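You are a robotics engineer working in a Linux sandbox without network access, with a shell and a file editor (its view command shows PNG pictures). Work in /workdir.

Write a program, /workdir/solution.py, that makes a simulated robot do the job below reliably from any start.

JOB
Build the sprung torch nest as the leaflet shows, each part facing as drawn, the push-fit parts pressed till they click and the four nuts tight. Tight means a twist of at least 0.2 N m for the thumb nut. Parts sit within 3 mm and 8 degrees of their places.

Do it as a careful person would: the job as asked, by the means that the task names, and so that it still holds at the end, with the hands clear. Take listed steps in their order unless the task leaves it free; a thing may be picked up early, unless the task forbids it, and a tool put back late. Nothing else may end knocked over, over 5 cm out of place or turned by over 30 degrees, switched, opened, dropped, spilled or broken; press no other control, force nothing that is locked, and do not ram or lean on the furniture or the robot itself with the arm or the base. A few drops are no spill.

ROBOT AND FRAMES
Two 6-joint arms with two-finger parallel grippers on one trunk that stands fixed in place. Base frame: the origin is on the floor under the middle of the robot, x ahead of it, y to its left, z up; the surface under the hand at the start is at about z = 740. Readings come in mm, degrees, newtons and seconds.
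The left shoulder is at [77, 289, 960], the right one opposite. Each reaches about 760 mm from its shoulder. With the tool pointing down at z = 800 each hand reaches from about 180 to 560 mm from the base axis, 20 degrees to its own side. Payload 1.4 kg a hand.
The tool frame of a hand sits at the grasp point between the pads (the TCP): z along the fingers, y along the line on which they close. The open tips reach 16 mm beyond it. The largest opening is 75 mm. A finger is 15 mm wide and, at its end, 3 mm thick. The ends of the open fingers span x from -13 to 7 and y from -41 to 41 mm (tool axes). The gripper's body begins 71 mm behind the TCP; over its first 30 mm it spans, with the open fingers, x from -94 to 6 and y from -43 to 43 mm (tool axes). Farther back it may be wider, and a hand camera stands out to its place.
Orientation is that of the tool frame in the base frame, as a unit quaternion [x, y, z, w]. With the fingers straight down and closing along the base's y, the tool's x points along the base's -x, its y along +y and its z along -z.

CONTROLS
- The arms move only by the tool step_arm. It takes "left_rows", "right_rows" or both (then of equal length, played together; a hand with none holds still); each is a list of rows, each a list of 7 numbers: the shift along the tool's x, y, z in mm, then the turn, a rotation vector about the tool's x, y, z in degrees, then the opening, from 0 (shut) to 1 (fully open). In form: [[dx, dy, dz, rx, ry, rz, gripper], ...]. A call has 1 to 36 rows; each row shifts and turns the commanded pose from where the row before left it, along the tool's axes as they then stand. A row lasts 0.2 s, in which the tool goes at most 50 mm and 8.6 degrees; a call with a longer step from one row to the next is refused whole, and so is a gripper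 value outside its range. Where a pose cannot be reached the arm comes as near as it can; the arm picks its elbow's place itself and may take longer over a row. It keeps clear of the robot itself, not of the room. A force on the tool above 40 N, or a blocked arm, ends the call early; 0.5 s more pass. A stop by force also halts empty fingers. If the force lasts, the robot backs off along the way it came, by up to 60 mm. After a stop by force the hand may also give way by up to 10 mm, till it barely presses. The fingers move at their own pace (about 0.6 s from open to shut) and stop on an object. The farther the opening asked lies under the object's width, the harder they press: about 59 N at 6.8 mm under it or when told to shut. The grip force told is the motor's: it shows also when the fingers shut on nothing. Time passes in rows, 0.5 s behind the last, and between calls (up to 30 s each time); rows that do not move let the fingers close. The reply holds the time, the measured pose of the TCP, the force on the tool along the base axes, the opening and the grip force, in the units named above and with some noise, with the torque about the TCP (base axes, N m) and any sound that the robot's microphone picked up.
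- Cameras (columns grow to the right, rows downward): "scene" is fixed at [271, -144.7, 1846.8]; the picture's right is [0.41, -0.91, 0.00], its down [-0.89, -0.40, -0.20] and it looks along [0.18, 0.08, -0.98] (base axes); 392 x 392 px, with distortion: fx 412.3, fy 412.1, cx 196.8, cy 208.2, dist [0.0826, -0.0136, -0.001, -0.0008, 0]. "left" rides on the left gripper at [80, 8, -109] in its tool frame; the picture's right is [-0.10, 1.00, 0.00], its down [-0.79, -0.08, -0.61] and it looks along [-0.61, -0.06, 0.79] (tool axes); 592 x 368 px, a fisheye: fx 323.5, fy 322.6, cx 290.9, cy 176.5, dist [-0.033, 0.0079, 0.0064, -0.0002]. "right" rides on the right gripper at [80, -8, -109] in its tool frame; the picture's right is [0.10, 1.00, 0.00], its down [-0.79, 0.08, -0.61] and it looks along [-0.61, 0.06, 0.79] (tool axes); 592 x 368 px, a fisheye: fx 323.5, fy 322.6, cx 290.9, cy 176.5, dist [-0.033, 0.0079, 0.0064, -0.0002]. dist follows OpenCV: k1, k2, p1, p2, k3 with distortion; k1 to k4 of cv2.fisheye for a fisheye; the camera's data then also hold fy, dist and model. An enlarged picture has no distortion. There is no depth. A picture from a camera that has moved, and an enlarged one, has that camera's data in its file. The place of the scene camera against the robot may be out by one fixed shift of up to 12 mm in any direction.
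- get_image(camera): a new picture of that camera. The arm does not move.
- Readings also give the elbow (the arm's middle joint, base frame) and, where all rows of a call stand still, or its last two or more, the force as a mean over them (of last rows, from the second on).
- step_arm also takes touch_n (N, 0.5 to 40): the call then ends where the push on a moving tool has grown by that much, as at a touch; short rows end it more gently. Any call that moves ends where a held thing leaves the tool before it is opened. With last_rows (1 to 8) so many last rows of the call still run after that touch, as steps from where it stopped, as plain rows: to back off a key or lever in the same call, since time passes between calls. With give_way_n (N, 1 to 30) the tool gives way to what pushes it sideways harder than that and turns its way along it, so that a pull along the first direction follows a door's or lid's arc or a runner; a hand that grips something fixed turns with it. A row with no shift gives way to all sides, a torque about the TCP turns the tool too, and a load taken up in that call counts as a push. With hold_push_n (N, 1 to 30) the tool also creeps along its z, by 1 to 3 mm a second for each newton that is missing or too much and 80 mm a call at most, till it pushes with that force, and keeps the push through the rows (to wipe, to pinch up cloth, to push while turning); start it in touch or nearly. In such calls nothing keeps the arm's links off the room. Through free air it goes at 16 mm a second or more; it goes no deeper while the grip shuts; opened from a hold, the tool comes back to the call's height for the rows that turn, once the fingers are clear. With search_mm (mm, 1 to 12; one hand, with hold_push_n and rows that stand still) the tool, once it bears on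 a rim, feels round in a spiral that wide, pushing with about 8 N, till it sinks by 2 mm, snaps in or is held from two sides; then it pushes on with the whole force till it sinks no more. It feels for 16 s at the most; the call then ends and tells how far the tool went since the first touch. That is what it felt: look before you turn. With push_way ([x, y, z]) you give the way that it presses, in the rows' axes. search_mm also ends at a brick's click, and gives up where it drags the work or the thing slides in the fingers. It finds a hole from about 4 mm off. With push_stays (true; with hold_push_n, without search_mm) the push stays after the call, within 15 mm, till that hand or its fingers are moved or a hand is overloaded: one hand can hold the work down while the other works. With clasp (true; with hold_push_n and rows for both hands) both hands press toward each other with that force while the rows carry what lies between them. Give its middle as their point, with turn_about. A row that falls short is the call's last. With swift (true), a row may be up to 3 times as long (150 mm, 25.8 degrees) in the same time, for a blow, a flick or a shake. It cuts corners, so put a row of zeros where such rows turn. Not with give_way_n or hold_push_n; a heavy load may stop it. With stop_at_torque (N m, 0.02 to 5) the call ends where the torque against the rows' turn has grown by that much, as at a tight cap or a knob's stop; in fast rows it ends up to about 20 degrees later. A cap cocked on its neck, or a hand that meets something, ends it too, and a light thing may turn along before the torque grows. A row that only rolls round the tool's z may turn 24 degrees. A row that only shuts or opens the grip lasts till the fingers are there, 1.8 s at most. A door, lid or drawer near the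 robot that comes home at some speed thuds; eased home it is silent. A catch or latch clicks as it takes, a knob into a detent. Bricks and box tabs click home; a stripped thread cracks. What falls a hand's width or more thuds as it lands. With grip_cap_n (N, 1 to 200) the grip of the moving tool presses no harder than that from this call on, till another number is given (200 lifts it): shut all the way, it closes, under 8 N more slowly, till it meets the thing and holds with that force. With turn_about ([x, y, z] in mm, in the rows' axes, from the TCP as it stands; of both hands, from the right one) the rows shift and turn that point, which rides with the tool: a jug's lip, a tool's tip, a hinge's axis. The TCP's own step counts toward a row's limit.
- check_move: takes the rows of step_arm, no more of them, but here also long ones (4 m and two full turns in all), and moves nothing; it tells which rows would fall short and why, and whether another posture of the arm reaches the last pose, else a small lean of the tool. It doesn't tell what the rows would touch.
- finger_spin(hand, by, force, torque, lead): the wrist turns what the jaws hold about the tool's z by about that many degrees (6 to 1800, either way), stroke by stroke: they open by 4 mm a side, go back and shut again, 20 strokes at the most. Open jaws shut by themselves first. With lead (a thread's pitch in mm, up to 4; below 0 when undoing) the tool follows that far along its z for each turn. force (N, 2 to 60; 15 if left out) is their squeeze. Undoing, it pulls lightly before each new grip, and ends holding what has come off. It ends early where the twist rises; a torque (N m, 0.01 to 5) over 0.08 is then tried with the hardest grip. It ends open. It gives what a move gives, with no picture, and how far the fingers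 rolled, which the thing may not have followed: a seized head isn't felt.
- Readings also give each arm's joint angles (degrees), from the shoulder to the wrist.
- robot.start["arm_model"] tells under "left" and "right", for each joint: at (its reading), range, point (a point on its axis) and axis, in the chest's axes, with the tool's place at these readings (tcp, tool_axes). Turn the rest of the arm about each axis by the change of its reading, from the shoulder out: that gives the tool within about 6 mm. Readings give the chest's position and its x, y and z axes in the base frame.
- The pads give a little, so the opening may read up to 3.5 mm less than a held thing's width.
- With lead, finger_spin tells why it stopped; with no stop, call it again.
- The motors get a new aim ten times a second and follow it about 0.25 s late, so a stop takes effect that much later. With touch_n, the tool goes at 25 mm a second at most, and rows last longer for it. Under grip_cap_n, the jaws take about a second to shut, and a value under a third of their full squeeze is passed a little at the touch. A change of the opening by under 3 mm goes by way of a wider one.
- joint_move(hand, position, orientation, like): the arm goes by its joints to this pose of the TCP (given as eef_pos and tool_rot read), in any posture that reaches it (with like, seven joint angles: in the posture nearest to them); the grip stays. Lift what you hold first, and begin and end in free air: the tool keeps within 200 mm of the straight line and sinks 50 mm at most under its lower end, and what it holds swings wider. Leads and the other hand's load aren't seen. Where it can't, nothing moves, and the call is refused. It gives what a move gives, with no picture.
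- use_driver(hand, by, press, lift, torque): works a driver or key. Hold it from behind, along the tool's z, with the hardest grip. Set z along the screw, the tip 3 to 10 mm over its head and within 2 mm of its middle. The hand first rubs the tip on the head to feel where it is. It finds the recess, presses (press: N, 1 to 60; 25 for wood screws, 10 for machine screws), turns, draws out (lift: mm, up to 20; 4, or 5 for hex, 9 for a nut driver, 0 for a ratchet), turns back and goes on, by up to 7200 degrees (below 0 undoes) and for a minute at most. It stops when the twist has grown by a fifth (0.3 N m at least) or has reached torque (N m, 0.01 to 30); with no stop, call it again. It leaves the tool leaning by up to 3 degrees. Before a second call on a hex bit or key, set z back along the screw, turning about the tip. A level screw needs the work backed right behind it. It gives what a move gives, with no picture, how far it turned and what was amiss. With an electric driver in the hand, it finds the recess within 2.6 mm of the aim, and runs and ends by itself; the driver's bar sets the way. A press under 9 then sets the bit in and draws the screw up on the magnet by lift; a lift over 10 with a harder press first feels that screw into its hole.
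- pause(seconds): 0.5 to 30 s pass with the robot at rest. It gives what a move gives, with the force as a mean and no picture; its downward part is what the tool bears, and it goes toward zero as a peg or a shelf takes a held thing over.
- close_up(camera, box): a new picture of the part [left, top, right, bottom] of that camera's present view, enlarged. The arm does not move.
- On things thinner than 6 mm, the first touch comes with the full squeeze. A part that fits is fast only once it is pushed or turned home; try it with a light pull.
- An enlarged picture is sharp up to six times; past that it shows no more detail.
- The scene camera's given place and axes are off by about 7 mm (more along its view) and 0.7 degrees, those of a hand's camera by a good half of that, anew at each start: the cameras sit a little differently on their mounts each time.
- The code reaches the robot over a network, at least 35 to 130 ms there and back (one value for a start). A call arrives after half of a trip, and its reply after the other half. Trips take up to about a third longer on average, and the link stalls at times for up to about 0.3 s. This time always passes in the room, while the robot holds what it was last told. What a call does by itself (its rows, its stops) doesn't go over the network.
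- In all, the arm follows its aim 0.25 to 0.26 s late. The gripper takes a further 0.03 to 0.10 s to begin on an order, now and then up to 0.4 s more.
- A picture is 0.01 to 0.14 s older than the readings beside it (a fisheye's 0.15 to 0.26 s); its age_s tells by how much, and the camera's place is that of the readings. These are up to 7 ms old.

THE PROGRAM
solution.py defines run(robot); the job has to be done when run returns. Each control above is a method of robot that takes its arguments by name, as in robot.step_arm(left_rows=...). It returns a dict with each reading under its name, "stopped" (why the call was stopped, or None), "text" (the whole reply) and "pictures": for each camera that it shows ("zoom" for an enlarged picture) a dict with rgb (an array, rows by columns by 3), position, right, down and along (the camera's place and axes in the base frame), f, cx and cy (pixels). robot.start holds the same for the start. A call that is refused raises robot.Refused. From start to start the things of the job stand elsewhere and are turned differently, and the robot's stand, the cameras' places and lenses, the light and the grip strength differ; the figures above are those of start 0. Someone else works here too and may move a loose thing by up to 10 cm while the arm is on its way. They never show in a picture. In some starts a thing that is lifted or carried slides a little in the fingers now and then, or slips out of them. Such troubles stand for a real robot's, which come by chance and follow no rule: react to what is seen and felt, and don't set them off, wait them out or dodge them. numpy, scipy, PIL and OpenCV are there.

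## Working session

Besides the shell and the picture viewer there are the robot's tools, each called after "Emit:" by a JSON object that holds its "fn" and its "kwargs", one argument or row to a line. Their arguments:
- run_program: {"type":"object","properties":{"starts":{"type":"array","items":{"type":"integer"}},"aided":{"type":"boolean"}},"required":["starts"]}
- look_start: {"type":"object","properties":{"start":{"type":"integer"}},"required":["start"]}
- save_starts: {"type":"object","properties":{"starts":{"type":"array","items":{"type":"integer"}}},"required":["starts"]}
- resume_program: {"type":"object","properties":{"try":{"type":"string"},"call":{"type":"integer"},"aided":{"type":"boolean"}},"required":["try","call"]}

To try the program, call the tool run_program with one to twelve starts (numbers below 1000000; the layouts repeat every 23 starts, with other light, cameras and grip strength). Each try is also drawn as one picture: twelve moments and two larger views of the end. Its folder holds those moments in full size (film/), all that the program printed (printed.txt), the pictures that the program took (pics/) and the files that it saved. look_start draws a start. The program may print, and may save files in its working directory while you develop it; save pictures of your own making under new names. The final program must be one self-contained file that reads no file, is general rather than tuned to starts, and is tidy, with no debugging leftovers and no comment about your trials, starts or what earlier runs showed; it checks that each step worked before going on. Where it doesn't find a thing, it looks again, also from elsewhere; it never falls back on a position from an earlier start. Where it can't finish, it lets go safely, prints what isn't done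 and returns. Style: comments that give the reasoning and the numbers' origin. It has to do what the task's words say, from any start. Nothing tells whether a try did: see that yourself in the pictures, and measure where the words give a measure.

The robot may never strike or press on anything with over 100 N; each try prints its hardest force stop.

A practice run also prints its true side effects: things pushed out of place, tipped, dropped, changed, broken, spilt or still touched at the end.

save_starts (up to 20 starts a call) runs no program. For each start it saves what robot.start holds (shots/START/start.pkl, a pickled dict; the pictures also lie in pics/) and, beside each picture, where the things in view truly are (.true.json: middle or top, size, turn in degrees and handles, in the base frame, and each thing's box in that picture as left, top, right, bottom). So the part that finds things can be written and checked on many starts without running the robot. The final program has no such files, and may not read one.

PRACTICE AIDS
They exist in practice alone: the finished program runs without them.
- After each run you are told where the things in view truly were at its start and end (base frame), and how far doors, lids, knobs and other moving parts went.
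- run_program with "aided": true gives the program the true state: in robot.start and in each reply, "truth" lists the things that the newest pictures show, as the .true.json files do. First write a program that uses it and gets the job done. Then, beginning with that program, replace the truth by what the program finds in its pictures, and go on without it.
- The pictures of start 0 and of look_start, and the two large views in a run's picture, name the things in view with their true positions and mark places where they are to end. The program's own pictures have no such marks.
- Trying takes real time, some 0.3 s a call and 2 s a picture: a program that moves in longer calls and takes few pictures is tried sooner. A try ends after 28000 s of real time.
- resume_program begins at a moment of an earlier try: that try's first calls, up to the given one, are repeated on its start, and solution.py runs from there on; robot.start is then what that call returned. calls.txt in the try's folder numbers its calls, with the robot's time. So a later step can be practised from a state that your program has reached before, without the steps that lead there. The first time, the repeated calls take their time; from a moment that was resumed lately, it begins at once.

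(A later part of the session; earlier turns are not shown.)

View /workdir/v/a.png

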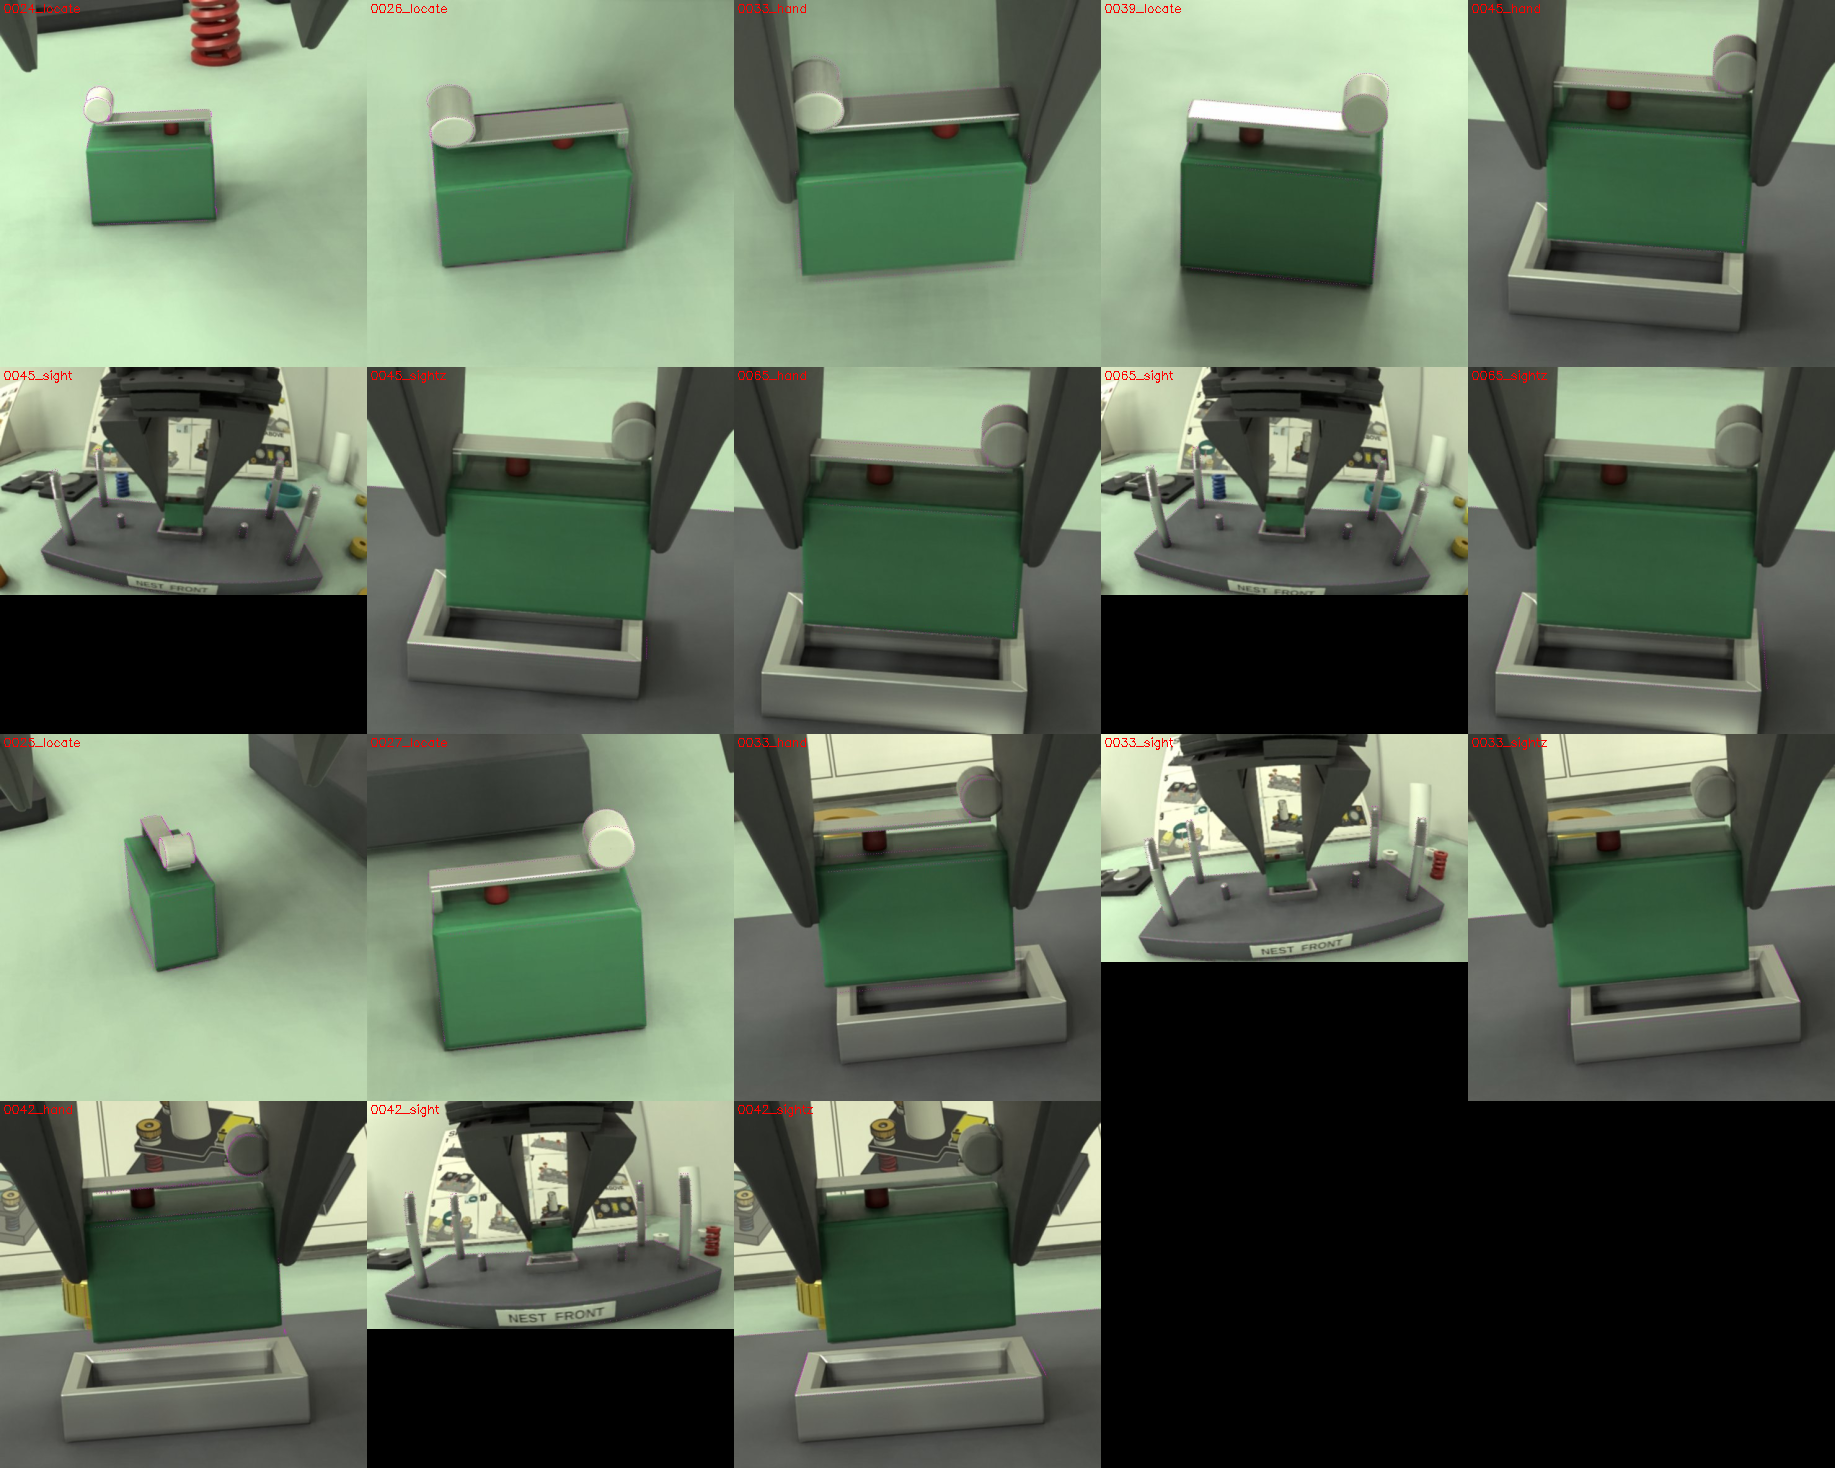

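View /workdir/runs/018_start1/film.png

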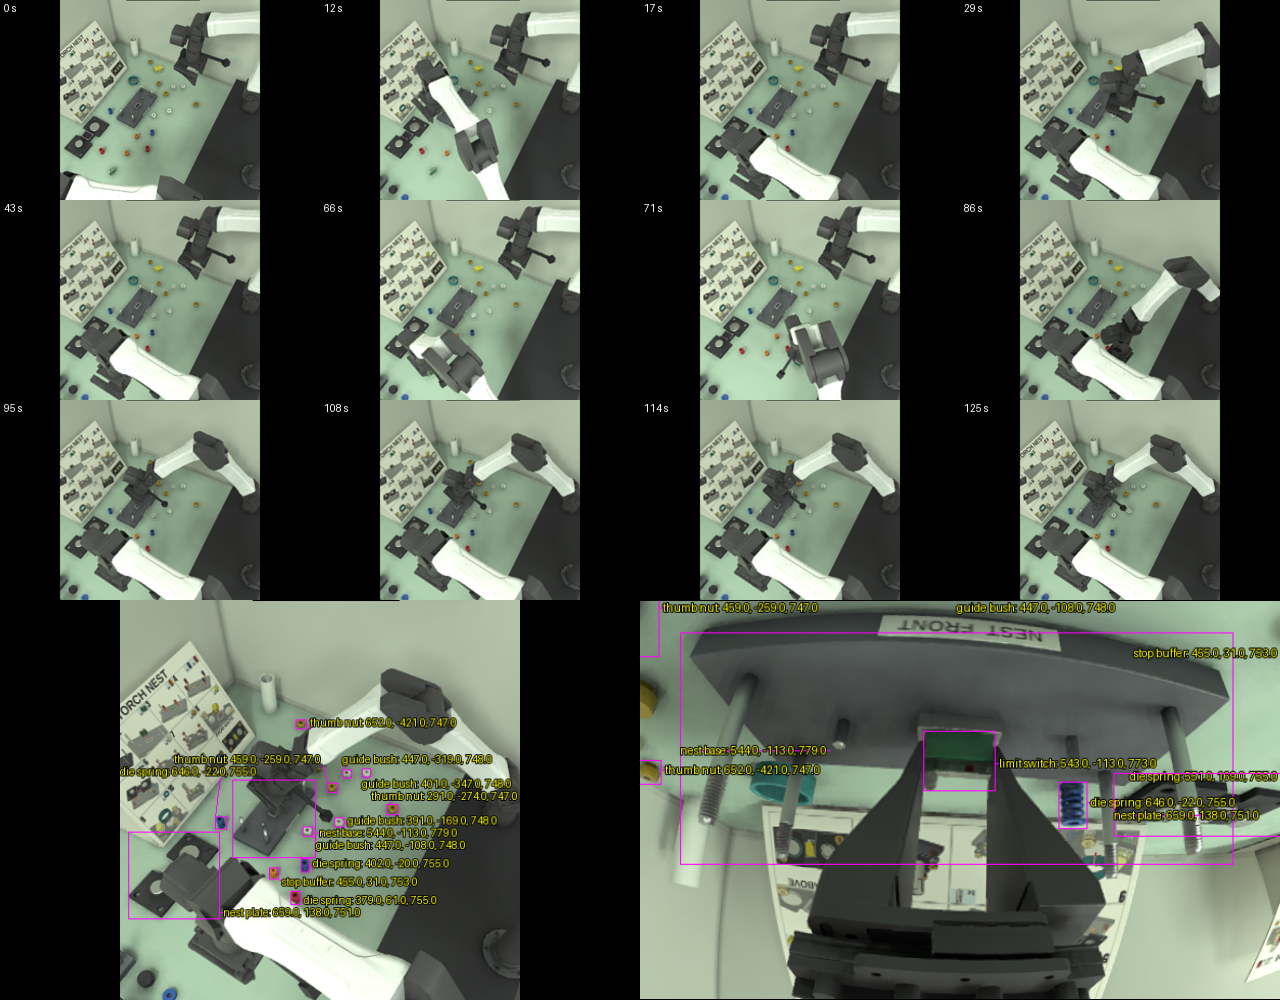

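```bash
cd /workdir; ls; ls src dev; wc -l src/*.py; cat src/10_geom.py src/20_shape.py src/25_parts.py
```

```text
dev
pics
runs
shots
solution.py
src
start0
v
dev:
__pycache__
bel1.pkl
bels.pkl
cal1.pkl
cal1.py
cal2.pkl
cal2.py
cal3.py
cal4.py
core.py
dim1.py
dim2.py
dim3.py
dim4.py
dim5.py
dim6.py
dims.py
fing.py
harness.py
j1.py
j2.py
lib0.py
mont.py
plot.py
s1.py
s2.py
s3.py
s4.py
s5.py
see1.py
see2.py
see3.py
see4.py
see5.py
t1.py
t2.py

src:
10_geom.py
20_shape.py
25_parts.py
30_view.py
40_kin.py
50_arm.py
60_world.py
70_see.py
80_work.py
   78 src/10_geom.py
  143 src/20_shape.py
  116 src/25_parts.py
  162 src/30_view.py
  158 src/40_kin.py
  120 src/50_arm.py
  203 src/60_world.py
  361 src/70_see.py
  132 src/80_work.py
 1473 total
import itertools
import math

import cv2
import numpy as np
from scipy.spatial import ConvexHull
from scipy.spatial.transform import Rotation

cv2.setNumThreads(1)

TABLE = 740.0                       # height of the bench, from the task
UP = np.array([0.0, 0.0, 1.0])


# ---------------------------------------------------------------- poses (4 x 4, mm)

def turn(v):
    """Rotation matrix of a rotation vector in radians."""
    return cv2.Rodrigues(np.asarray(v, float))[0]


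def unturn(R):
    """Rotation vector in radians of a rotation matrix."""
    return Rotation.from_matrix(R[:3, :3]).as_rotvec()


def pose(p=(0, 0, 0), R=None, yaw=0.0):
    T = np.eye(4)
    T[:3, :3] = turn(UP * math.radians(yaw)) if R is None else R
    T[:3, 3] = p
    return T


def inv(T):
    return pose(-T[:3, :3].T @ T[:3, 3], T[:3, :3].T)


def apply(T, P):
    return np.asarray(P, float) @ T[:3, :3].T + T[:3, 3]


def nudge(x):
    """Pose of six numbers: a shift, then a rotation vector."""
    return pose(x[:3], turn(x[3:]))


def six(T):
    return np.r_[T[:3, 3], unturn(T)]


def shifted(T, d):
    return pose(T[:3, 3] + d, T[:3, :3])


def yaw_of(T):
    return math.degrees(math.atan2(T[1, 0], T[0, 0]))


def lean_of(T):
    return math.degrees(math.acos(np.clip(T[2, 2], -1, 1)))


def wrap(a, period=360.0):
    return (a + period / 2) % period - period / 2


def unit(v):
    return v / np.maximum(np.linalg.norm(v, axis=-1, keepdims=True), 1e-9)


def norm(v):
    return float(np.linalg.norm(v))


def attitude(heading, tilt):
    """Tool axes with the closing line level: the camera looks toward heading, and the
    fingers swing from straight down by tilt toward that heading (degrees)."""
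    return turn(UP * math.radians(heading)) @ turn([0, -math.radians(tilt), 0]) @ np.diag([-1.0, 1, -1])
# ---------------------------------------------------------------- shapes

class Shape:
    """A rigid thing as convex solids, which hide and obstruct, and the edges that a picture shows.
    An edge's tone says whether its inner side is brighter (1), darker (-1) or either (0)."""
    STEP = 0.4                      # mm between edge points, one pixel of a hand camera at the fingers

    def __init__(self):
        self.solids, self.skins, self.sides = [], [], []    # planes and surface points of each solid; flanks
        self.edges = np.zeros((0, 11))          # point, direction, inward, tone, weight
        self.prisms = []                        # x, y, half length, half width, rounding, top

    def hull(self, points):
        points = np.array(points, float)
        self.solids.append(np.unique(np.round(ConvexHull(points).equations, 5), axis=0))
        if len(points) <= 8:                    # a fisheye bends long edges, so corners alone won't do
            points = np.vstack([np.linspace(a, b, 7) for a, b in itertools.combinations(points, 2)])
        self.skins.append(points)
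        return self

    def block(self, x0, x1, y0, y1, z0, z1):
        self.prisms.append(((x0 + x1) / 2, (y0 + y1) / 2, (x1 - x0) / 2, (y1 - y0) / 2, 0, z1))
        return self.hull(list(itertools.product((x0, x1), (y0, y1), (z0, z1))))

    def drum(self, r, z0, z1, x=0.0, y=0.0, weight=1.0):
        a = np.arange(16) * math.pi / 8
        if weight:
            self.sides.append((x, y, r, z0, z1, weight))
        self.prisms.append((x, y, 0, 0, r, z1))
        return self.hull([(x + r * c, y + r * s, z) for c, s in zip(np.cos(a), np.sin(a)) for z in (z0, z1)])

    def sleeve(self, inner, outer, top, weight=1.0):
        """A hollow drum, made of twelve staves."""
        for a in np.arange(12) * math.pi / 6:
            self.hull([(r * math.cos(b), r * math.sin(b), z) for r in (inner + 0.8, outer)
                       for b in (a - 0.01, a + 0.54) for z in (0, top)])
        self.sides.append((0, 0, outer, 0, top, weight))
        self.prisms.append((0, 0, 0, 0, outer, top))
        return self

    def _add(self, P, D, N, tone, weight):
        rest = np.tile([tone, weight], (len(P), 1))
        self.edges = np.vstack([self.edges, np.c_[P, np.broadcast_to(D, P.shape), np.broadcast_to(N, P.shape), rest]])
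        return self

    def line(self, a, b, inward=(0, 0, 0), tone=0, weight=1.0, trim=1.0):
        a, b = np.array(a, float), np.array(b, float)
        s = np.arange(trim, norm(b - a) - trim, self.STEP)[:, None]
        return self._add(a + s * unit(b - a), unit(b - a), inward, tone, weight)

    def loop(self, xy, z, tone=0, weight=1.0, trim=1.0, inward=None):
        """A level outline through corners given anticlockwise."""
        for a, b in zip(xy, xy[1:] + xy[:1]):
            self.line((*a, z), (*b, z), inward or unit(np.array([a[1] - b[1], b[0] - a[0], 0.0])), tone, weight, trim)
        return self

    def circle(self, r, z, x=0.0, y=0.0, tone=0, weight=1.0):
        a = np.linspace(0, 2 * math.pi, int(2 * math.pi * r / self.STEP), endpoint=False)
        out = np.c_[np.cos(a), np.sin(a), 0 * a]
        return self._add([x, y, z] + r * out, np.cross(UP, out), -out, tone, weight)

    def roller(self, r, x, z, y0, y1, weight=1.0):
        """A drum that lies along y, with the rims of both its ends."""
        a = np.linspace(0, 2 * math.pi, 64, endpoint=False)
        out = np.c_[np.cos(a), 0 * a, np.sin(a)]
        for y in (y0, y1):
            self._add([x, y, z] + r * out, np.cross([0, 1, 0], out), -out, 0, weight)
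        self.prisms.append((x, (y0 + y1) / 2, r, (y1 - y0) / 2, 0, z + r))
        return self.hull(np.vstack([[x, y, z] + r * out[::4] for y in (y0, y1)]))

    def casing(self, hx, hy, top):
        """A box with all its edges; they are rounded, so they show 0.2 mm inside its corners."""
        self.block(-hx, hx, -hy, hy, 0, top).loop(rect(hx - 0.2, hy - 0.2), top - 0.2, trim=2)
        for x, y in rect(hx - 0.2, hy - 0.2):
            self.line((x, y, 0), (x, y, top), trim=2)
        return self.loop(rect(hx, hy), 0.3, trim=2, weight=0.7)

    def outline(self, eye):
        """All edges as seen from eye: the fixed ones and the flanks of the drums."""
        rows = [self.edges]
        for x, y, r, z0, z1, weight in self.sides:
            d = math.hypot(eye[0] - x, eye[1] - y)
            if d > 1.2 * r:
                z = np.arange(z0 + 0.8, z1 - 0.8, self.STEP)
                for side in (-1, 1):
                    a = math.atan2(eye[1] - y, eye[0] - x) + side * math.acos(r / d)
                    c, s = math.cos(a), math.sin(a)
                    flank = np.tile([x + r * c, y + r * s, 0, 0, 0, 1, -c, -s, 0, 0, weight], (len(z), 1))
                    flank[:, 2] = z
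                    rows.append(flank)
        return np.vstack(rows)

    def hides(self, eye, P, grow=-0.25):
        """Which points lie behind this shape, made larger by grow, as seen from eye."""
        out = np.zeros(len(P), bool)
        for planes in self.solids:
            start = planes[:, :3] @ eye + planes[:, 3] - grow
            rate = (P - eye) @ planes[:, :3].T
            t = -start / np.where(np.abs(rate) < 1e-9, 1e-9, rate)
            enter = np.where(rate < 0, t, 0).max(1)
            leave = np.where(rate >= 0, t, 1).min(1)
            out |= enter < np.minimum(leave, 1)
        return out


def rect(hx, hy, x=0.0, y=0.0):
    return [(x - hx, y - hy), (x + hx, y - hy), (x + hx, y + hy), (x - hx, y + hy)]


def gripper_shape(width):
    """The hand in the tool frame, as the hand cameras show it. A finger has a straight edge at
    x = 7 and a sloping back, and thickens from 2.5 mm at its tip to 24 mm at its root."""
    g = Shape()
    for s in (-1, 1):
        def at(x, thick, z):
            return x, s * (width / 2 + thick), z

        def level(z, back, thick):
            return [at(x, t, z) for x in (7, back) for t in (0, thick)]
        g.hull(level(16, -6.5, 2.5) + level(-12, -29.5, 7.3))
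        g.hull(level(-12, -29.5, 7.3) + level(-48, -60, 22.2) + level(-64, -92, 24))
        g.line(at(7, 2.5, 15), at(7, 7.3, -12), (0, -s, 0), -1).line(at(7, 7.3, -12), at(7, 22.2, -48), (0, -s, 0), -1)
        g.line(at(-7, 0, 15), at(-48.6, 1.9, -35), (1, 0, 0), -1)
        g.line(at(7, 0.5, 16), at(-6, 0, 16), (0, 0, -1), -1, 3, trim=0.5)
        g.line(at(7, 1.2, -5), at(7, 4.2, -55), weight=0.3)
    half = max(46, width / 2 + 24)
    return g.block(-94, 7, -half, half, -100, -58)


def hand_points(width):
    """Points on the hand's outside in the tool frame, to keep it off things."""
    P = []
    for z in np.r_[16:-12:-4, -12:-65:-6.5]:
        back = np.interp(z, (-64, -48, -12, 16), (-92, -60, -29.5, -6.5))
        thick = np.interp(z, (-64, -48, -12, 16), (24, 22.2, 7.3, 2.5))
        P += [(x, s * (width / 2 + t), z) for x in np.linspace(7, back, 3 + int(-back / 12)) for s in (-1, 1) for t in (0, thick)]
    across = np.linspace(-1, 1, 13) * max(46, width / 2 + 24)
    P += [(x, y, -58) for x in np.linspace(-94, 7, 9) for y in across]
    P += [(x, y, z) for x in (-94, 7) for y in across for z in (-72, -86, -100)]
    P += [(x, y, -109) for x in range(10, 70, 8) for y in (-14, 0, 14)]                 # the camera's bracket
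    P += [(80 + x, y, z - 109) for x in (-12, 0, 12) for y in (-20, -7, 7, 20) for z in (-18, -4, 8)]
    P += [(50 * math.cos(a) - 44, 50 * math.sin(a), z) for a in np.arange(12) * math.pi / 6 for z in range(-120, -290, -32)]
    return np.array(P, np.float32)
# ---------------------------------------------------------------- the kit

# Sizes in mm, measured on enlarged pictures of the parts. A part's frame lies in the middle of its
# underside, with the nest's axes: x to the right as seen from the front label, y to the back.
DECK, POST_TOP, PIN_TOP, POCKET_TOP = 16.0, 77.6, 28.0, 23.2
POSTS, PINS = rect(86, 34), [(-52, 0), (52, 0)]
SPRING_LENGTH, PLATE_THICKNESS = 30.0, 8.0


def base_shape():
    s = Shape().block(-110, 110, -52, 52, 0, DECK).loop(rect(110, 52), DECK, trim=3)
    s.loop(rect(110, 52), 0.5, tone=-1, inward=(0, 0, 1), trim=3, weight=0.5)
    for x, y in rect(110, 52):
        s.line((x, y, 0), (x, y, DECK), trim=2, weight=0.5)
    for x, y in POSTS:
        s.drum(3.95, DECK, POST_TOP - 2.5, x, y).circle(2.9, POST_TOP, x, y, weight=3)
    for x, y in PINS:
        s.drum(3, DECK, PIN_TOP - 1.5, x, y, weight=0.5).circle(1.6, PIN_TOP, x, y)
    return s.block(-17.6, 17.6, -10.5, 10.5, DECK, POCKET_TOP).loop(rect(17.6, 10.5), POCKET_TOP, tone=1, weight=2)


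def plate_shape():
    t = PLATE_THICKNESS
    s = Shape().block(-100, -22, -48, 48, 0, t).block(22, 100, -48, 48, 0, t).block(-22, 22, -26, 26, 0, t)
    half = [(-100, -48), (-22, -48), (-22, -26), (22, -26), (22, -48), (100, -48)]
    rim = half + [(-x, -y) for x, y in half]
    s.loop(rim, t, trim=3, weight=0.5).loop(rim, 0.3, trim=3, weight=0.5)
    for x, y in POSTS:
        s.circle(6.3, t, x, y)
    for x, r, top in ((-52, 16.6, 21), (52, 22.2, 16.5)):
        s.drum(r, t, top - 1, x).circle(r - 0.5, top - 0.5, x, tone=1)
    return s.block(-16.7, 16.7, -23.5, 23.5, t, 14).loop(rect(16.7, 23.5), 14, tone=1, weight=2)


def switch_shape():
    s = Shape().casing(14, 7, 18).roller(3, 11, 26, -3, 3, weight=2)
    return s.block(-14, 9, -2.5, 2.5, 21.5, 22.5).loop(rect(11.5, 2.5, -2.5), 22.5)


def sensor_shape():
    return Shape().casing(13, 19.5, 18).roller(5, 0, 11, -28.6, -19.5).circle(1.8, 18.3, -9.2, -15)


def buffer_shape():
    return Shape().drum(9, 0.6, 23.8).circle(8, 25, weight=0.7).circle(9, 1).circle(3.2, 25, weight=2)


def spring_shape():
    s = Shape().drum(9.5, 0, SPRING_LENGTH, weight=0.3).circle(9.5, 0.3)
    return s.circle(9.45, SPRING_LENGTH).circle(4.8, SPRING_LENGTH, weight=2)


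def bush_shape():
    s = Shape().drum(11, 6, 15).drum(6, 0, 6, weight=0.5)
    return s.circle(10.7, 15.2).circle(11, 6).circle(4.35, 15.5)


def nut_shape():
    s = Shape().drum(13, 4.6, 14.7).drum(8, 0, 4.6, weight=0.3)
    return s.circle(12.4, 15).circle(13, 4.6, weight=0.5).circle(4.35, 15, weight=2)


def ring_shape():
    return Shape().sleeve(22.3, 26, 20).circle(26, 20).circle(26, 0).circle(23, 20).circle(22.3, 0)


def tube_shape():
    return Shape().sleeve(16.7, 19.9, 113, weight=0.5).circle(19.9, 113).circle(19.9, 0).circle(16.7, 113)


TILTS = np.array([-10, 0, 10, 18, 25, 30, 35, 40, 45, 50, 55, 60, 70, 80])
HEADINGS = np.arange(0, 360, 10)
PINCH = np.array([2.0, 0, 13])          # this point of the tool lies on a held part's axis


def grasp(low, heading, tilt):
    """The tool's pose in a part's frame, with the lowest corner of a fingertip at the height low."""
    R = attitude(heading, tilt)
    drop = -((np.array([[7, 0, 16], [-6.5, 0, 16]]) - PINCH) @ R.T)[:, 2].min()
    return pose(UP * (low + drop) - R @ PINCH, R)


class Kind:
    """A sort of part.
    hue: its colour's direction from the bench's in degrees (see likeness), None for white.
    spots, level: where the leaflet puts it, on the base or on the plate.
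    depth: how far above that level it first meets its post or socket.
    width: between the pads; one number for a round part, else two, for a grasp across its x and its y.
    low: how far the fingertips stay above its underside, to clear the socket's rim.
    faced: whether the leaflet says which way it faces."""

    def __init__(self, name, shape, hue, spots, level, depth, width, low, faced=False, clicks=False, on_plate=False):
        self.name, self.shape, self.hue, self.depth, self.low = name, shape, hue, depth, low
        self.faced, self.clicks, self.on_plate = faced, clicks, on_plate
        self.seats = [pose((x, y, level)) for x, y in spots]
        self.round = np.isscalar(width)
        self.widths = np.array([width if self.round else np.nan if h % 90 else width[int(h % 180 == 0)] for h in HEADINGS], float)
        self.grasps = np.array([[grasp(low, h, t) for h in HEADINGS] for t in TILTS])
        skin = np.vstack(shape.skins)
        self.radius, self.height = np.hypot(skin[:, 0], skin[:, 1]).max(), skin[:, 2].max()


BASE = base_shape()
MIDDLE, RESTING = [(0, 0)], DECK + SPRING_LENGTH
SWITCH = Kind("limit switch", switch_shape(), -155, MIDDLE, DECK, POCKET_TOP - DECK, (28, 14), 10, faced=True, clicks=True)
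BUFFER = Kind("stop buffer", buffer_shape(), -50, PINS, DECK, PIN_TOP - DECK, 18, 8, clicks=True)
RED = Kind("red spring", spring_shape(), 0, [p for p in POSTS if p[0] < 0], DECK, POST_TOP - DECK, 19, 10)
BLUE = Kind("blue spring", spring_shape(), 115, [p for p in POSTS if p[0] > 0], DECK, POST_TOP - DECK, 19, 10)
PLATE = Kind("plate", plate_shape(), None, MIDDLE, RESTING, POST_TOP - RESTING, (33.4, 47), 8.3, faced=True)
BUSH = Kind("guide bush", bush_shape(), None, POSTS, RESTING + 2, POST_TOP - RESTING - 2, 22, 8.5, clicks=True)
NUT = Kind("thumb nut", nut_shape(), -73, POSTS, POST_TOP - 2, 2, 26, 4.5)
SENSOR = Kind("sensor", sensor_shape(), -83, MIDDLE, PLATE_THICKNESS, 6, (26, 48.1), 9, faced=True, clicks=True, on_plate=True)
SENSOR.grasps[:, HEADINGS % 180 == 0, 1, 3] -= 4.55        # lengthwise, one pad bears on the connector's end
RING = Kind("ring", ring_shape(), 174, [(52, 0)], PLATE_THICKNESS, 8.5, 52, 8, clicks=True, on_plate=True)
TUBE = Kind("tube", tube_shape(), None, [(-52, 0)], PLATE_THICKNESS, 13, 39.8, 80, faced=True, clicks=True, on_plate=True)
LEAFLET = [SWITCH, BUFFER, RED, BLUE, PLATE, BUSH, NUT, SENSOR, RING, TUBE]      # the order of its steps
```

```bash
cd /workdir; cat src/30_view.py src/40_kin.py
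```

```text
# ---------------------------------------------------------------- pictures and pose fitting

class View:
    """One picture with its lens. Points are in the camera's frame: x right, y down, z along."""
    BARE = 323.5                    # focal length of a hand camera's own picture, from the task

    def __init__(self, pic):
        self.focal = np.array([pic["f"], pic.get("fy", pic["f"])])
        self.centre = np.array([pic["cx"], pic["cy"]])
        self.model, self.dist = pic.get("model"), pic.get("dist")
        self.given = pose(pic["position"], Rotation.from_matrix(np.c_[pic["right"], pic["down"], pic["along"]]).as_matrix())
        self.rgb = cv2.GaussianBlur(pic["rgb"].astype(np.float32), (0, 0), 0.7)
        self.size = np.array(self.rgb.shape[1::-1])
        # Brightness and two colour differences. Colour counts for more, as shadows leave it alone.
        mix = np.array([[0.3, 0.5, 0.2], [1.2, -1.2, 0], [0, -1.2, 1.2]], np.float32)
        self.tint = cv2.transform(self.rgb, mix)

    def pixel(self, Y):
        if self.model == "fisheye":
            r = np.maximum(np.hypot(Y[..., 0], Y[..., 1]), 1e-9)
            a = np.arctan2(r, Y[..., 2])
            xy = Y[..., :2] * (a * np.polyval([*self.dist[::-1], 1], a * a) / r)[..., None]
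        else:
            xy = Y[..., :2] / np.maximum(Y[..., 2:], 1e-3)
            if self.dist is not None:
                k1, k2, p1, p2, k3 = self.dist
                x, y, r2 = xy[..., 0], xy[..., 1], (xy ** 2).sum(-1)
                s = np.polyval([k3, k2, k1, 1], np.minimum(r2, 2))
                xy = np.stack([x * s + 2 * p1 * x * y + p2 * (r2 + 2 * x * x),
                               y * s + p1 * (r2 + 2 * y * y) + 2 * p2 * x * y], -1)
        return xy * self.focal + self.centre

    def ray(self, u):
        """Unit rays of pixels: the lens law undone by iteration."""
        want = (np.asarray(u, float) - self.centre) / self.focal
        xy = want.copy()
        for _ in range(8):
            if self.model == "fisheye":
                a = np.linalg.norm(xy, axis=-1, keepdims=True)
                Y = np.concatenate([xy * np.sinc(a / math.pi), np.cos(a)], -1)
            else:
                Y = np.concatenate([xy, np.ones_like(xy[..., :1])], -1)
            xy = xy + want - (self.pixel(Y) - self.centre) / self.focal
        return unit(Y)

    def inside(self, u, margin=2):
        return ((u >= margin) & (u <= self.size - 1 - margin)).all(-1)

    @staticmethod
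    def sample(image, u):
        flat = u.reshape(-1, 2).astype(np.float32)
        rows = np.vstack([flat, np.zeros((-len(flat) % 512, 2), np.float32)]).reshape(-1, 512, 2)
        out = cv2.remap(image, rows, None, cv2.INTER_LINEAR, borderMode=cv2.BORDER_REPLICATE)
        return out.reshape(-1, *image.shape[2:])[:len(flat)].reshape(*u.shape[:-1], *image.shape[2:])

    def silhouette(self, shape, T, grow=0):
        """The pixels that a shape at pose T covers, made wider by grow pixels."""
        mask = np.zeros(self.rgb.shape[:2], np.uint8)
        for skin in shape.skins:
            Y = apply(T, skin)
            Y = Y[unit(Y)[:, 2] > 0.05]
            if len(Y) > 2:
                cv2.fillConvexPoly(mask, cv2.convexHull(np.round(self.pixel(Y)).astype(np.int32)), 1)
        return cv2.dilate(mask, np.ones((2 * grow + 1,) * 2, np.uint8)) > 0

    def trace(self, shape, T, cover=(), most=500):
        """The visible edge points of a shape at pose T: points, pixels, inward normals, tones, weights.
        cover lists the (shape, pose) of things that may stand in front; they get 1.5 mm of margin."""
        eye = inv(T)[:3, 3]
        E = shape.outline(eye)
        Y = apply(T, E[:, :3])
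        keep = (Y[:, 2] > 20) & self.inside(self.pixel(Y), 3)
        E = E[keep][::max(1, keep.sum() // (2 * most))]
        E = E[~shape.hides(eye, E[:, :3])]
        for other, To in cover:
            E = E[~other.hides(inv(To)[:3, 3], apply(inv(To) @ T, E[:, :3]), 1.5)]
        u = self.pixel(apply(T, E[:, :3]))
        along = self.pixel(apply(T, E[:, :3] + 0.1 * E[:, 3:6])) - u
        n = unit(along)[:, ::-1] * [1, -1]
        n *= np.where(((self.pixel(apply(T, E[:, :3] + 0.1 * E[:, 6:9])) - u) * n).sum(1) < 0, -1, 1)[:, None]
        # An edge seen end on crowds its points together: they count by the length that shows.
        length = np.linalg.norm(along, axis=1)
        weight = E[:, 10] * np.minimum(1, length / max(np.median(length), 1e-9)) if len(E) else length
        return E[:, :3], u, n, E[:, 9], weight

    def contrast(self, u, n, tone, steps):
        """Strength of an edge at each of these steps along each normal, in grey levels a pixel."""
        at = u[:, None] + steps[:, None] * n[:, None]
        slope = (self.sample(self.tint, at + 0.75 * n[:, None]) - self.sample(self.tint, at - 0.75 * n[:, None])) / 1.5
        return np.linalg.norm(slope, axis=-1) * (slope[..., 0] * tone[:, None] >= 0)


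class Fit:
    """A fitted pose in the camera's frame, the share of the edges that were found where it puts
    them, and the information matrix of a nudge in the shape's own frame."""

    def __init__(self, T, share=0.0, info=None):
        self.T, self.share, self.info = T, share, np.zeros((6, 6)) if info is None else info


def refine(views, shape, T, slack, cover=(), reach=4.0, prior=None):
    """Moves a shape till its edges lie on those of the pictures, all from one camera place.
    slack: expected error of the prior pose, three mm and three degrees in the shape's frame.
    reach: how far from the edges T may be, in pixels of the bare camera."""
    prior = T if prior is None else prior
    hold = np.diag(1 / np.r_[slack[:3], np.radians(slack[3:])] ** 2)
    fit = Fit(T)
    for far in [reach * k for k in (1, 0.7, 0.45, 0.3, 0.2) if reach * k > 1] + [1.0, 0.7, 0.7]:
        rows = []
        for view in views:
            P, u, n, tone, weight = view.trace(shape, T, cover)
            if len(P) < 8:
                continue
            zoom = view.focal[0] / View.BARE
            span = max(2.0, far * zoom)
            steps = np.arange(-span - 0.5, span + 0.6, 0.5)
            g = view.contrast(u, n, tone, steps)
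            # The strongest peak wins, with a leaning to near ones; a parabola gives its exact place.
            peak = (g[:, 1:-1] >= g[:, :-2]) & (g[:, 1:-1] > g[:, 2:])
            vote = np.sqrt(g[:, 1:-1]) * peak * np.exp(-0.7 * (steps[1:-1] / span) ** 2)
            k, i = vote.argmax(1) + 1, np.arange(len(g))
            lo, mid, hi = g[i, k - 1], g[i, k], g[i, k + 1]
            s = steps[k] + 0.25 * (lo - hi) / np.minimum(lo - 2 * mid + hi, -1e-6)
            seen = np.clip((mid - 1.5) / 4, 0, 1) * (vote.max(1) > 0)      # grain reaches about 1.5
            Y = apply(T, P)
            pull = np.stack([((view.pixel(Y + 0.01 * T[:3, a]) - u) * n).sum(1) / 0.01 for a in range(3)], 1)
            # Points of one picture err together, so a whole picture counts as some 40 of them.
            sigma = 0.25 + 0.09 * zoom
            rows.append((np.c_[pull, np.cross(P, pull)] / sigma, s * (seen > 0) / sigma, seen, weight,
                         weight * min(1, 40 / weight.sum()), np.full(len(s), max(1.2, 0.3 * span / sigma))))
        if not rows:
            return Fit(T)
        A, r, seen, weight, count, scale = (np.concatenate(c) for c in zip(*rows))
        off, x = six(inv(prior) @ T), np.zeros(6)
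        for _ in range(4):
            w = count * seen / (1 + ((r - A @ x) / scale) ** 2) ** 2
            info = A.T @ (A * w[:, None])
            x = np.linalg.solve(info + hold, A.T @ (w * r) - hold @ off)
        T = T @ nudge(x)
        fit = Fit(T, float((weight * np.minimum(1, 2 * seen) * (np.abs(r - A @ x) < 2.2)).sum() / weight.sum()), info)
    return fit


def slide(view, shape, T, span, cover=(), best=1, scored=False):
    """Finds a shape up to span pixels from where T puts it: its outline is slid over the picture.
    Gives the best few poses, each T swung about the camera."""
    _, u, n, tone, weight = view.trace(shape, T, cover, 150)
    if len(u) < 8:
        return [(T, 0.0) if scored else T]
    step = max(1.0, span / 28)
    soft = cv2.GaussianBlur(view.tint, (0, 0), 0.6 * step)
    grid = np.arange(-span, span + 0.1, step)
    d = np.stack(np.meshgrid(grid, grid), -1)
    at = u + d[:, :, None]
    slope = view.sample(soft, at + step * n) - view.sample(soft, at - step * n)
    g = np.linalg.norm(slope, axis=-1) * (slope[..., 0] * tone >= 0)
    score = ((g / (g + 15)) * view.inside(at) * weight).sum(-1).astype(np.float32)
    tops = np.argwhere(score >= cv2.dilate(score, np.ones((5, 5))))
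    tops = sorted(tops, key=lambda k: -score[tuple(k)])[:best]
    mid = view.ray(u.mean(0))
    poses = [pose(R=turn(np.cross(mid, view.ray(u.mean(0) + d[tuple(k)])))) @ T for k in tops]
    return [(S, score[tuple(k)] / weight.sum()) for S, k in zip(poses, tops)] if scored else poses
# ---------------------------------------------------------------- arm geometry

def spin(axis, a):
    """Rotation matrices about one coordinate axis for an array of angles."""
    i, j = (axis + 1) % 3, (axis + 2) % 3
    R = np.zeros(np.shape(a) + (3, 3))
    R[..., axis, axis] = 1
    R[..., i, i] = R[..., j, j] = np.cos(a)
    R[..., j, i] = np.sin(a)
    R[..., i, j] = -R[..., j, i]
    return R


class Links:
    """An arm in closed form, with its lengths taken from the robot's own arm model. The joints are
    swivel, shoulder, elbow (0 when straight), wrist pitch, wrist yaw and roll, in radians."""
    # The stated ranges (the bent forearm moves two of them by 14 degrees) less 4 degrees for friction.
    # The swivel stays over the bench; the elbow is neither straight nor folded against the trunk.
    LOW = np.radians([-75, -60, 10, -70, -84, -114])
    HIGH = np.radians([75, 110, 135, 98, 84, 114])

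    def __init__(self, model, chest):
        P = np.array(model["point"])[[0, 1, 3, 4, 5, 6]] + chest
        A = unit(np.array(model["axis"])[[0, 1, 3, 4, 5, 6]])
        self.foot = np.r_[P[0, :2], P[1, 2]]
        wrist = P[5] + A[5] * ((P[4] - P[5]) @ A[5])        # where the last two axes cross

        def across(v):
            return norm(v - A[1] * (v @ A[1]))
        self.lengths = np.array([across(P[1] - self.foot), across(P[2] - P[1]), across(P[3] - P[2]), across(wrist - P[3])])
        self.tcp = np.array(model["tool_axes"]) @ (np.array(model["tcp"]) + chest - wrist)

    def chain(self, q):
        """The tool's pose and its Jacobian (mm and radians a radian, base axes)."""
        swivel = spin(2, q[0])
        slopes = np.r_[math.pi / 2, np.cumsum(q[1:4])]
        P = self.foot + np.cumsum(self.lengths[:, None] * np.c_[np.sin(slopes), np.zeros(4), np.cos(slopes)], 0) @ swivel.T
        pitched = swivel @ spin(1, slopes[3])
        R = pitched @ spin(0, q[4]) @ spin(2, q[5])
        p = P[3] + R @ self.tcp
        axes = np.array([UP, *[swivel[:, 1]] * 3, pitched[:, 0], R[:, 2]])
        return pose(p, R), np.vstack([np.cross(axes, p - np.array([self.foot, *P, P[3]])).T, axes.T])

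    def solve(self, T):
        """Joints for an array of poses; out of reach, the elbow comes out negative."""
        W = T[..., :3, 3] - T[..., :3, :3] @ self.tcp - self.foot
        swivel = np.arctan2(W[..., 1], W[..., 0])
        Q = spin(2, -swivel) @ T[..., :3, :3]
        slope = np.arctan2(Q[..., 0, 2], Q[..., 2, 2]) % (2 * math.pi)
        l0, l1, l2, l3 = self.lengths
        r, z = np.hypot(W[..., 0], W[..., 1]) - l0 - l3 * np.sin(slope), W[..., 2] - l3 * np.cos(slope)
        bend = (r * r + z * z - l1 * l1 - l2 * l2) / (2 * l1 * l2)
        elbow = np.arccos(np.clip(bend, -1, 1))
        shoulder = np.arctan2(r, z) - np.arctan2(l2 * np.sin(elbow), l1 + l2 * np.cos(elbow))
        return np.stack([swivel, shoulder, np.where(bend > 1, 1 - bend, elbow), slope - shoulder - elbow,
                         -np.arcsin(np.clip(Q[..., 1, 2], -1, 1)), np.arctan2(Q[..., 1, 0], Q[..., 1, 1])], -1)

    @classmethod
    def room(cls, q):
        """Degrees left to the nearest joint limit."""
        return np.degrees(np.minimum(q - cls.LOW, cls.HIGH - q).min(-1))


class Belief:
    """A Kalman filter for where the hands truly are. Each arm has 24 unknowns: joint offsets, sag
    of the three pitch joints, a shift of the whole arm, the camera's seat, and a remainder that
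    holds only near the present posture. The last three unknowns are the nest base's place."""
    OFFSET, SAG, SHIFT, SEAT, REST = slice(0, 6), slice(6, 9), slice(9, 12), slice(12, 18), slice(18, 24)
    SPREAD = np.r_[np.radians([0.5, 0.7, 0.7, 3, 2, 2, 0.5, 0.5, 0.5]), [12] * 3,
                   [5] * 3, np.radians([0.3] * 3), [0.8] * 3, np.radians([0.12] * 3)]
    LOOSE = np.array([60.0, 60.0, 0.3])        # how little is known of a base that is newly found

    def __init__(self):
        self.x = np.zeros(51)
        self.P = np.diag(np.r_[self.SPREAD, self.SPREAD, self.LOOSE] ** 2)

    def base(self, x=None):
        x = self.x if x is None else x
        return pose((x[48], x[49], TABLE), yaw=math.degrees(x[50]))

    def put_base(self, B, spread):
        self.x[48:] = B[0, 3], B[1, 3], math.radians(yaw_of(B))
        self.P[48:], self.P[:, 48:] = 0, 0
        self.P[48:, 48:] = np.diag(np.square(spread))

    def loosen(self, mm, degrees):
        """The base may have been pushed by about so much."""
        self.P[48:, 48:] += np.diag([mm, mm, math.radians(degrees)]) ** 2

    def fade(self, arm, angle):
        """The remainder is forgotten as the joints travel; 0.6 rad is about a hand's width of travel."""
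        i = np.arange(18, 24) + arm.first
        keep = math.exp(-angle / 0.6)
        self.x[i] *= keep
        self.P[i] *= keep
        self.P[:, i] *= keep
        self.P[i, i] += (1 - keep ** 2) * self.SPREAD[self.REST] ** 2

    def learn(self, predict, fit, gate=40.0):
        """Takes in a fit whose pose predict(x) should give. False if it is too unlikely."""
        x = self.x.copy()
        noise = np.linalg.inv(fit.info + np.eye(6) * 1e-4) + np.diag([0.1] * 3 + [5e-4] * 3) ** 2
        for _ in range(3):
            r = six(inv(fit.T) @ predict(x))
            H = np.stack([(six(inv(fit.T) @ predict(x + 1e-5 * e)) - r) / 1e-5 for e in np.eye(51)], 1)
            miss = -r - H @ (self.x - x)
            S = H @ self.P @ H.T + noise
            K = np.linalg.solve(S, H @ self.P).T
            x = self.x + K @ miss
            if np.abs(r[:3]).max() < 3:
                break
        self.surprise = float(miss @ np.linalg.solve(S, miss))
        if self.surprise > gate:
            return False
        self.x, self.P = x, self.P - K @ S @ K.T
        return True


class Limb:
    """An arm's geometry with the errors that the belief holds for it."""

    def __init__(self, side, start, belief):
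        self.side, self.belief, self.first = side, belief, 0 if side == "left" else 24
        self.links = Links(start["arm_model"][side], np.array(start["chest position"]))
        self.seat = inv(self.read_pose(start)) @ View(start["pictures"][side]).given
        self.q = self.links.solve(self.read_pose(start))

    def read_pose(self, reply):
        return pose(reply[self.side + "_eef_pos"], Rotation.from_quat(reply[self.side + "_tool_rot"]).as_matrix())

    def errors(self, x=None):
        return (self.belief.x if x is None else x)[self.first:self.first + 24]

    @staticmethod
    def slant(q, e):
        """Joint errors at q: the offsets, and sag by how level the link behind each joint lies."""
        d = np.broadcast_to(e[Belief.OFFSET], q.shape).copy()
        d[..., 1:4] += e[Belief.SAG] * np.sin(np.cumsum(q[..., 1:4], -1))
        return d

    def tool(self, q=None, x=None):
        """The tool's true pose at these joint readings."""
        q, e = self.q if q is None else q, self.errors(x)
        return shifted(self.links.chain(q + self.slant(q, e))[0], e[Belief.SHIFT]) @ nudge(e[Belief.REST])

    def mount(self, x=None):
        return self.seat @ nudge(self.errors(x)[Belief.SEAT])

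    def camera(self, x=None):
        return self.tool(x=x) @ self.mount(x)

    def joints(self, T):
        """The joint readings that put the tool truly at T (an array of poses)."""
        e = self.errors()
        T = T @ inv(nudge(e[Belief.REST]))
        T[..., :3, 3] -= e[Belief.SHIFT]
        q = self.links.solve(T)
        return q - self.slant(q - self.slant(q, e), e)
```

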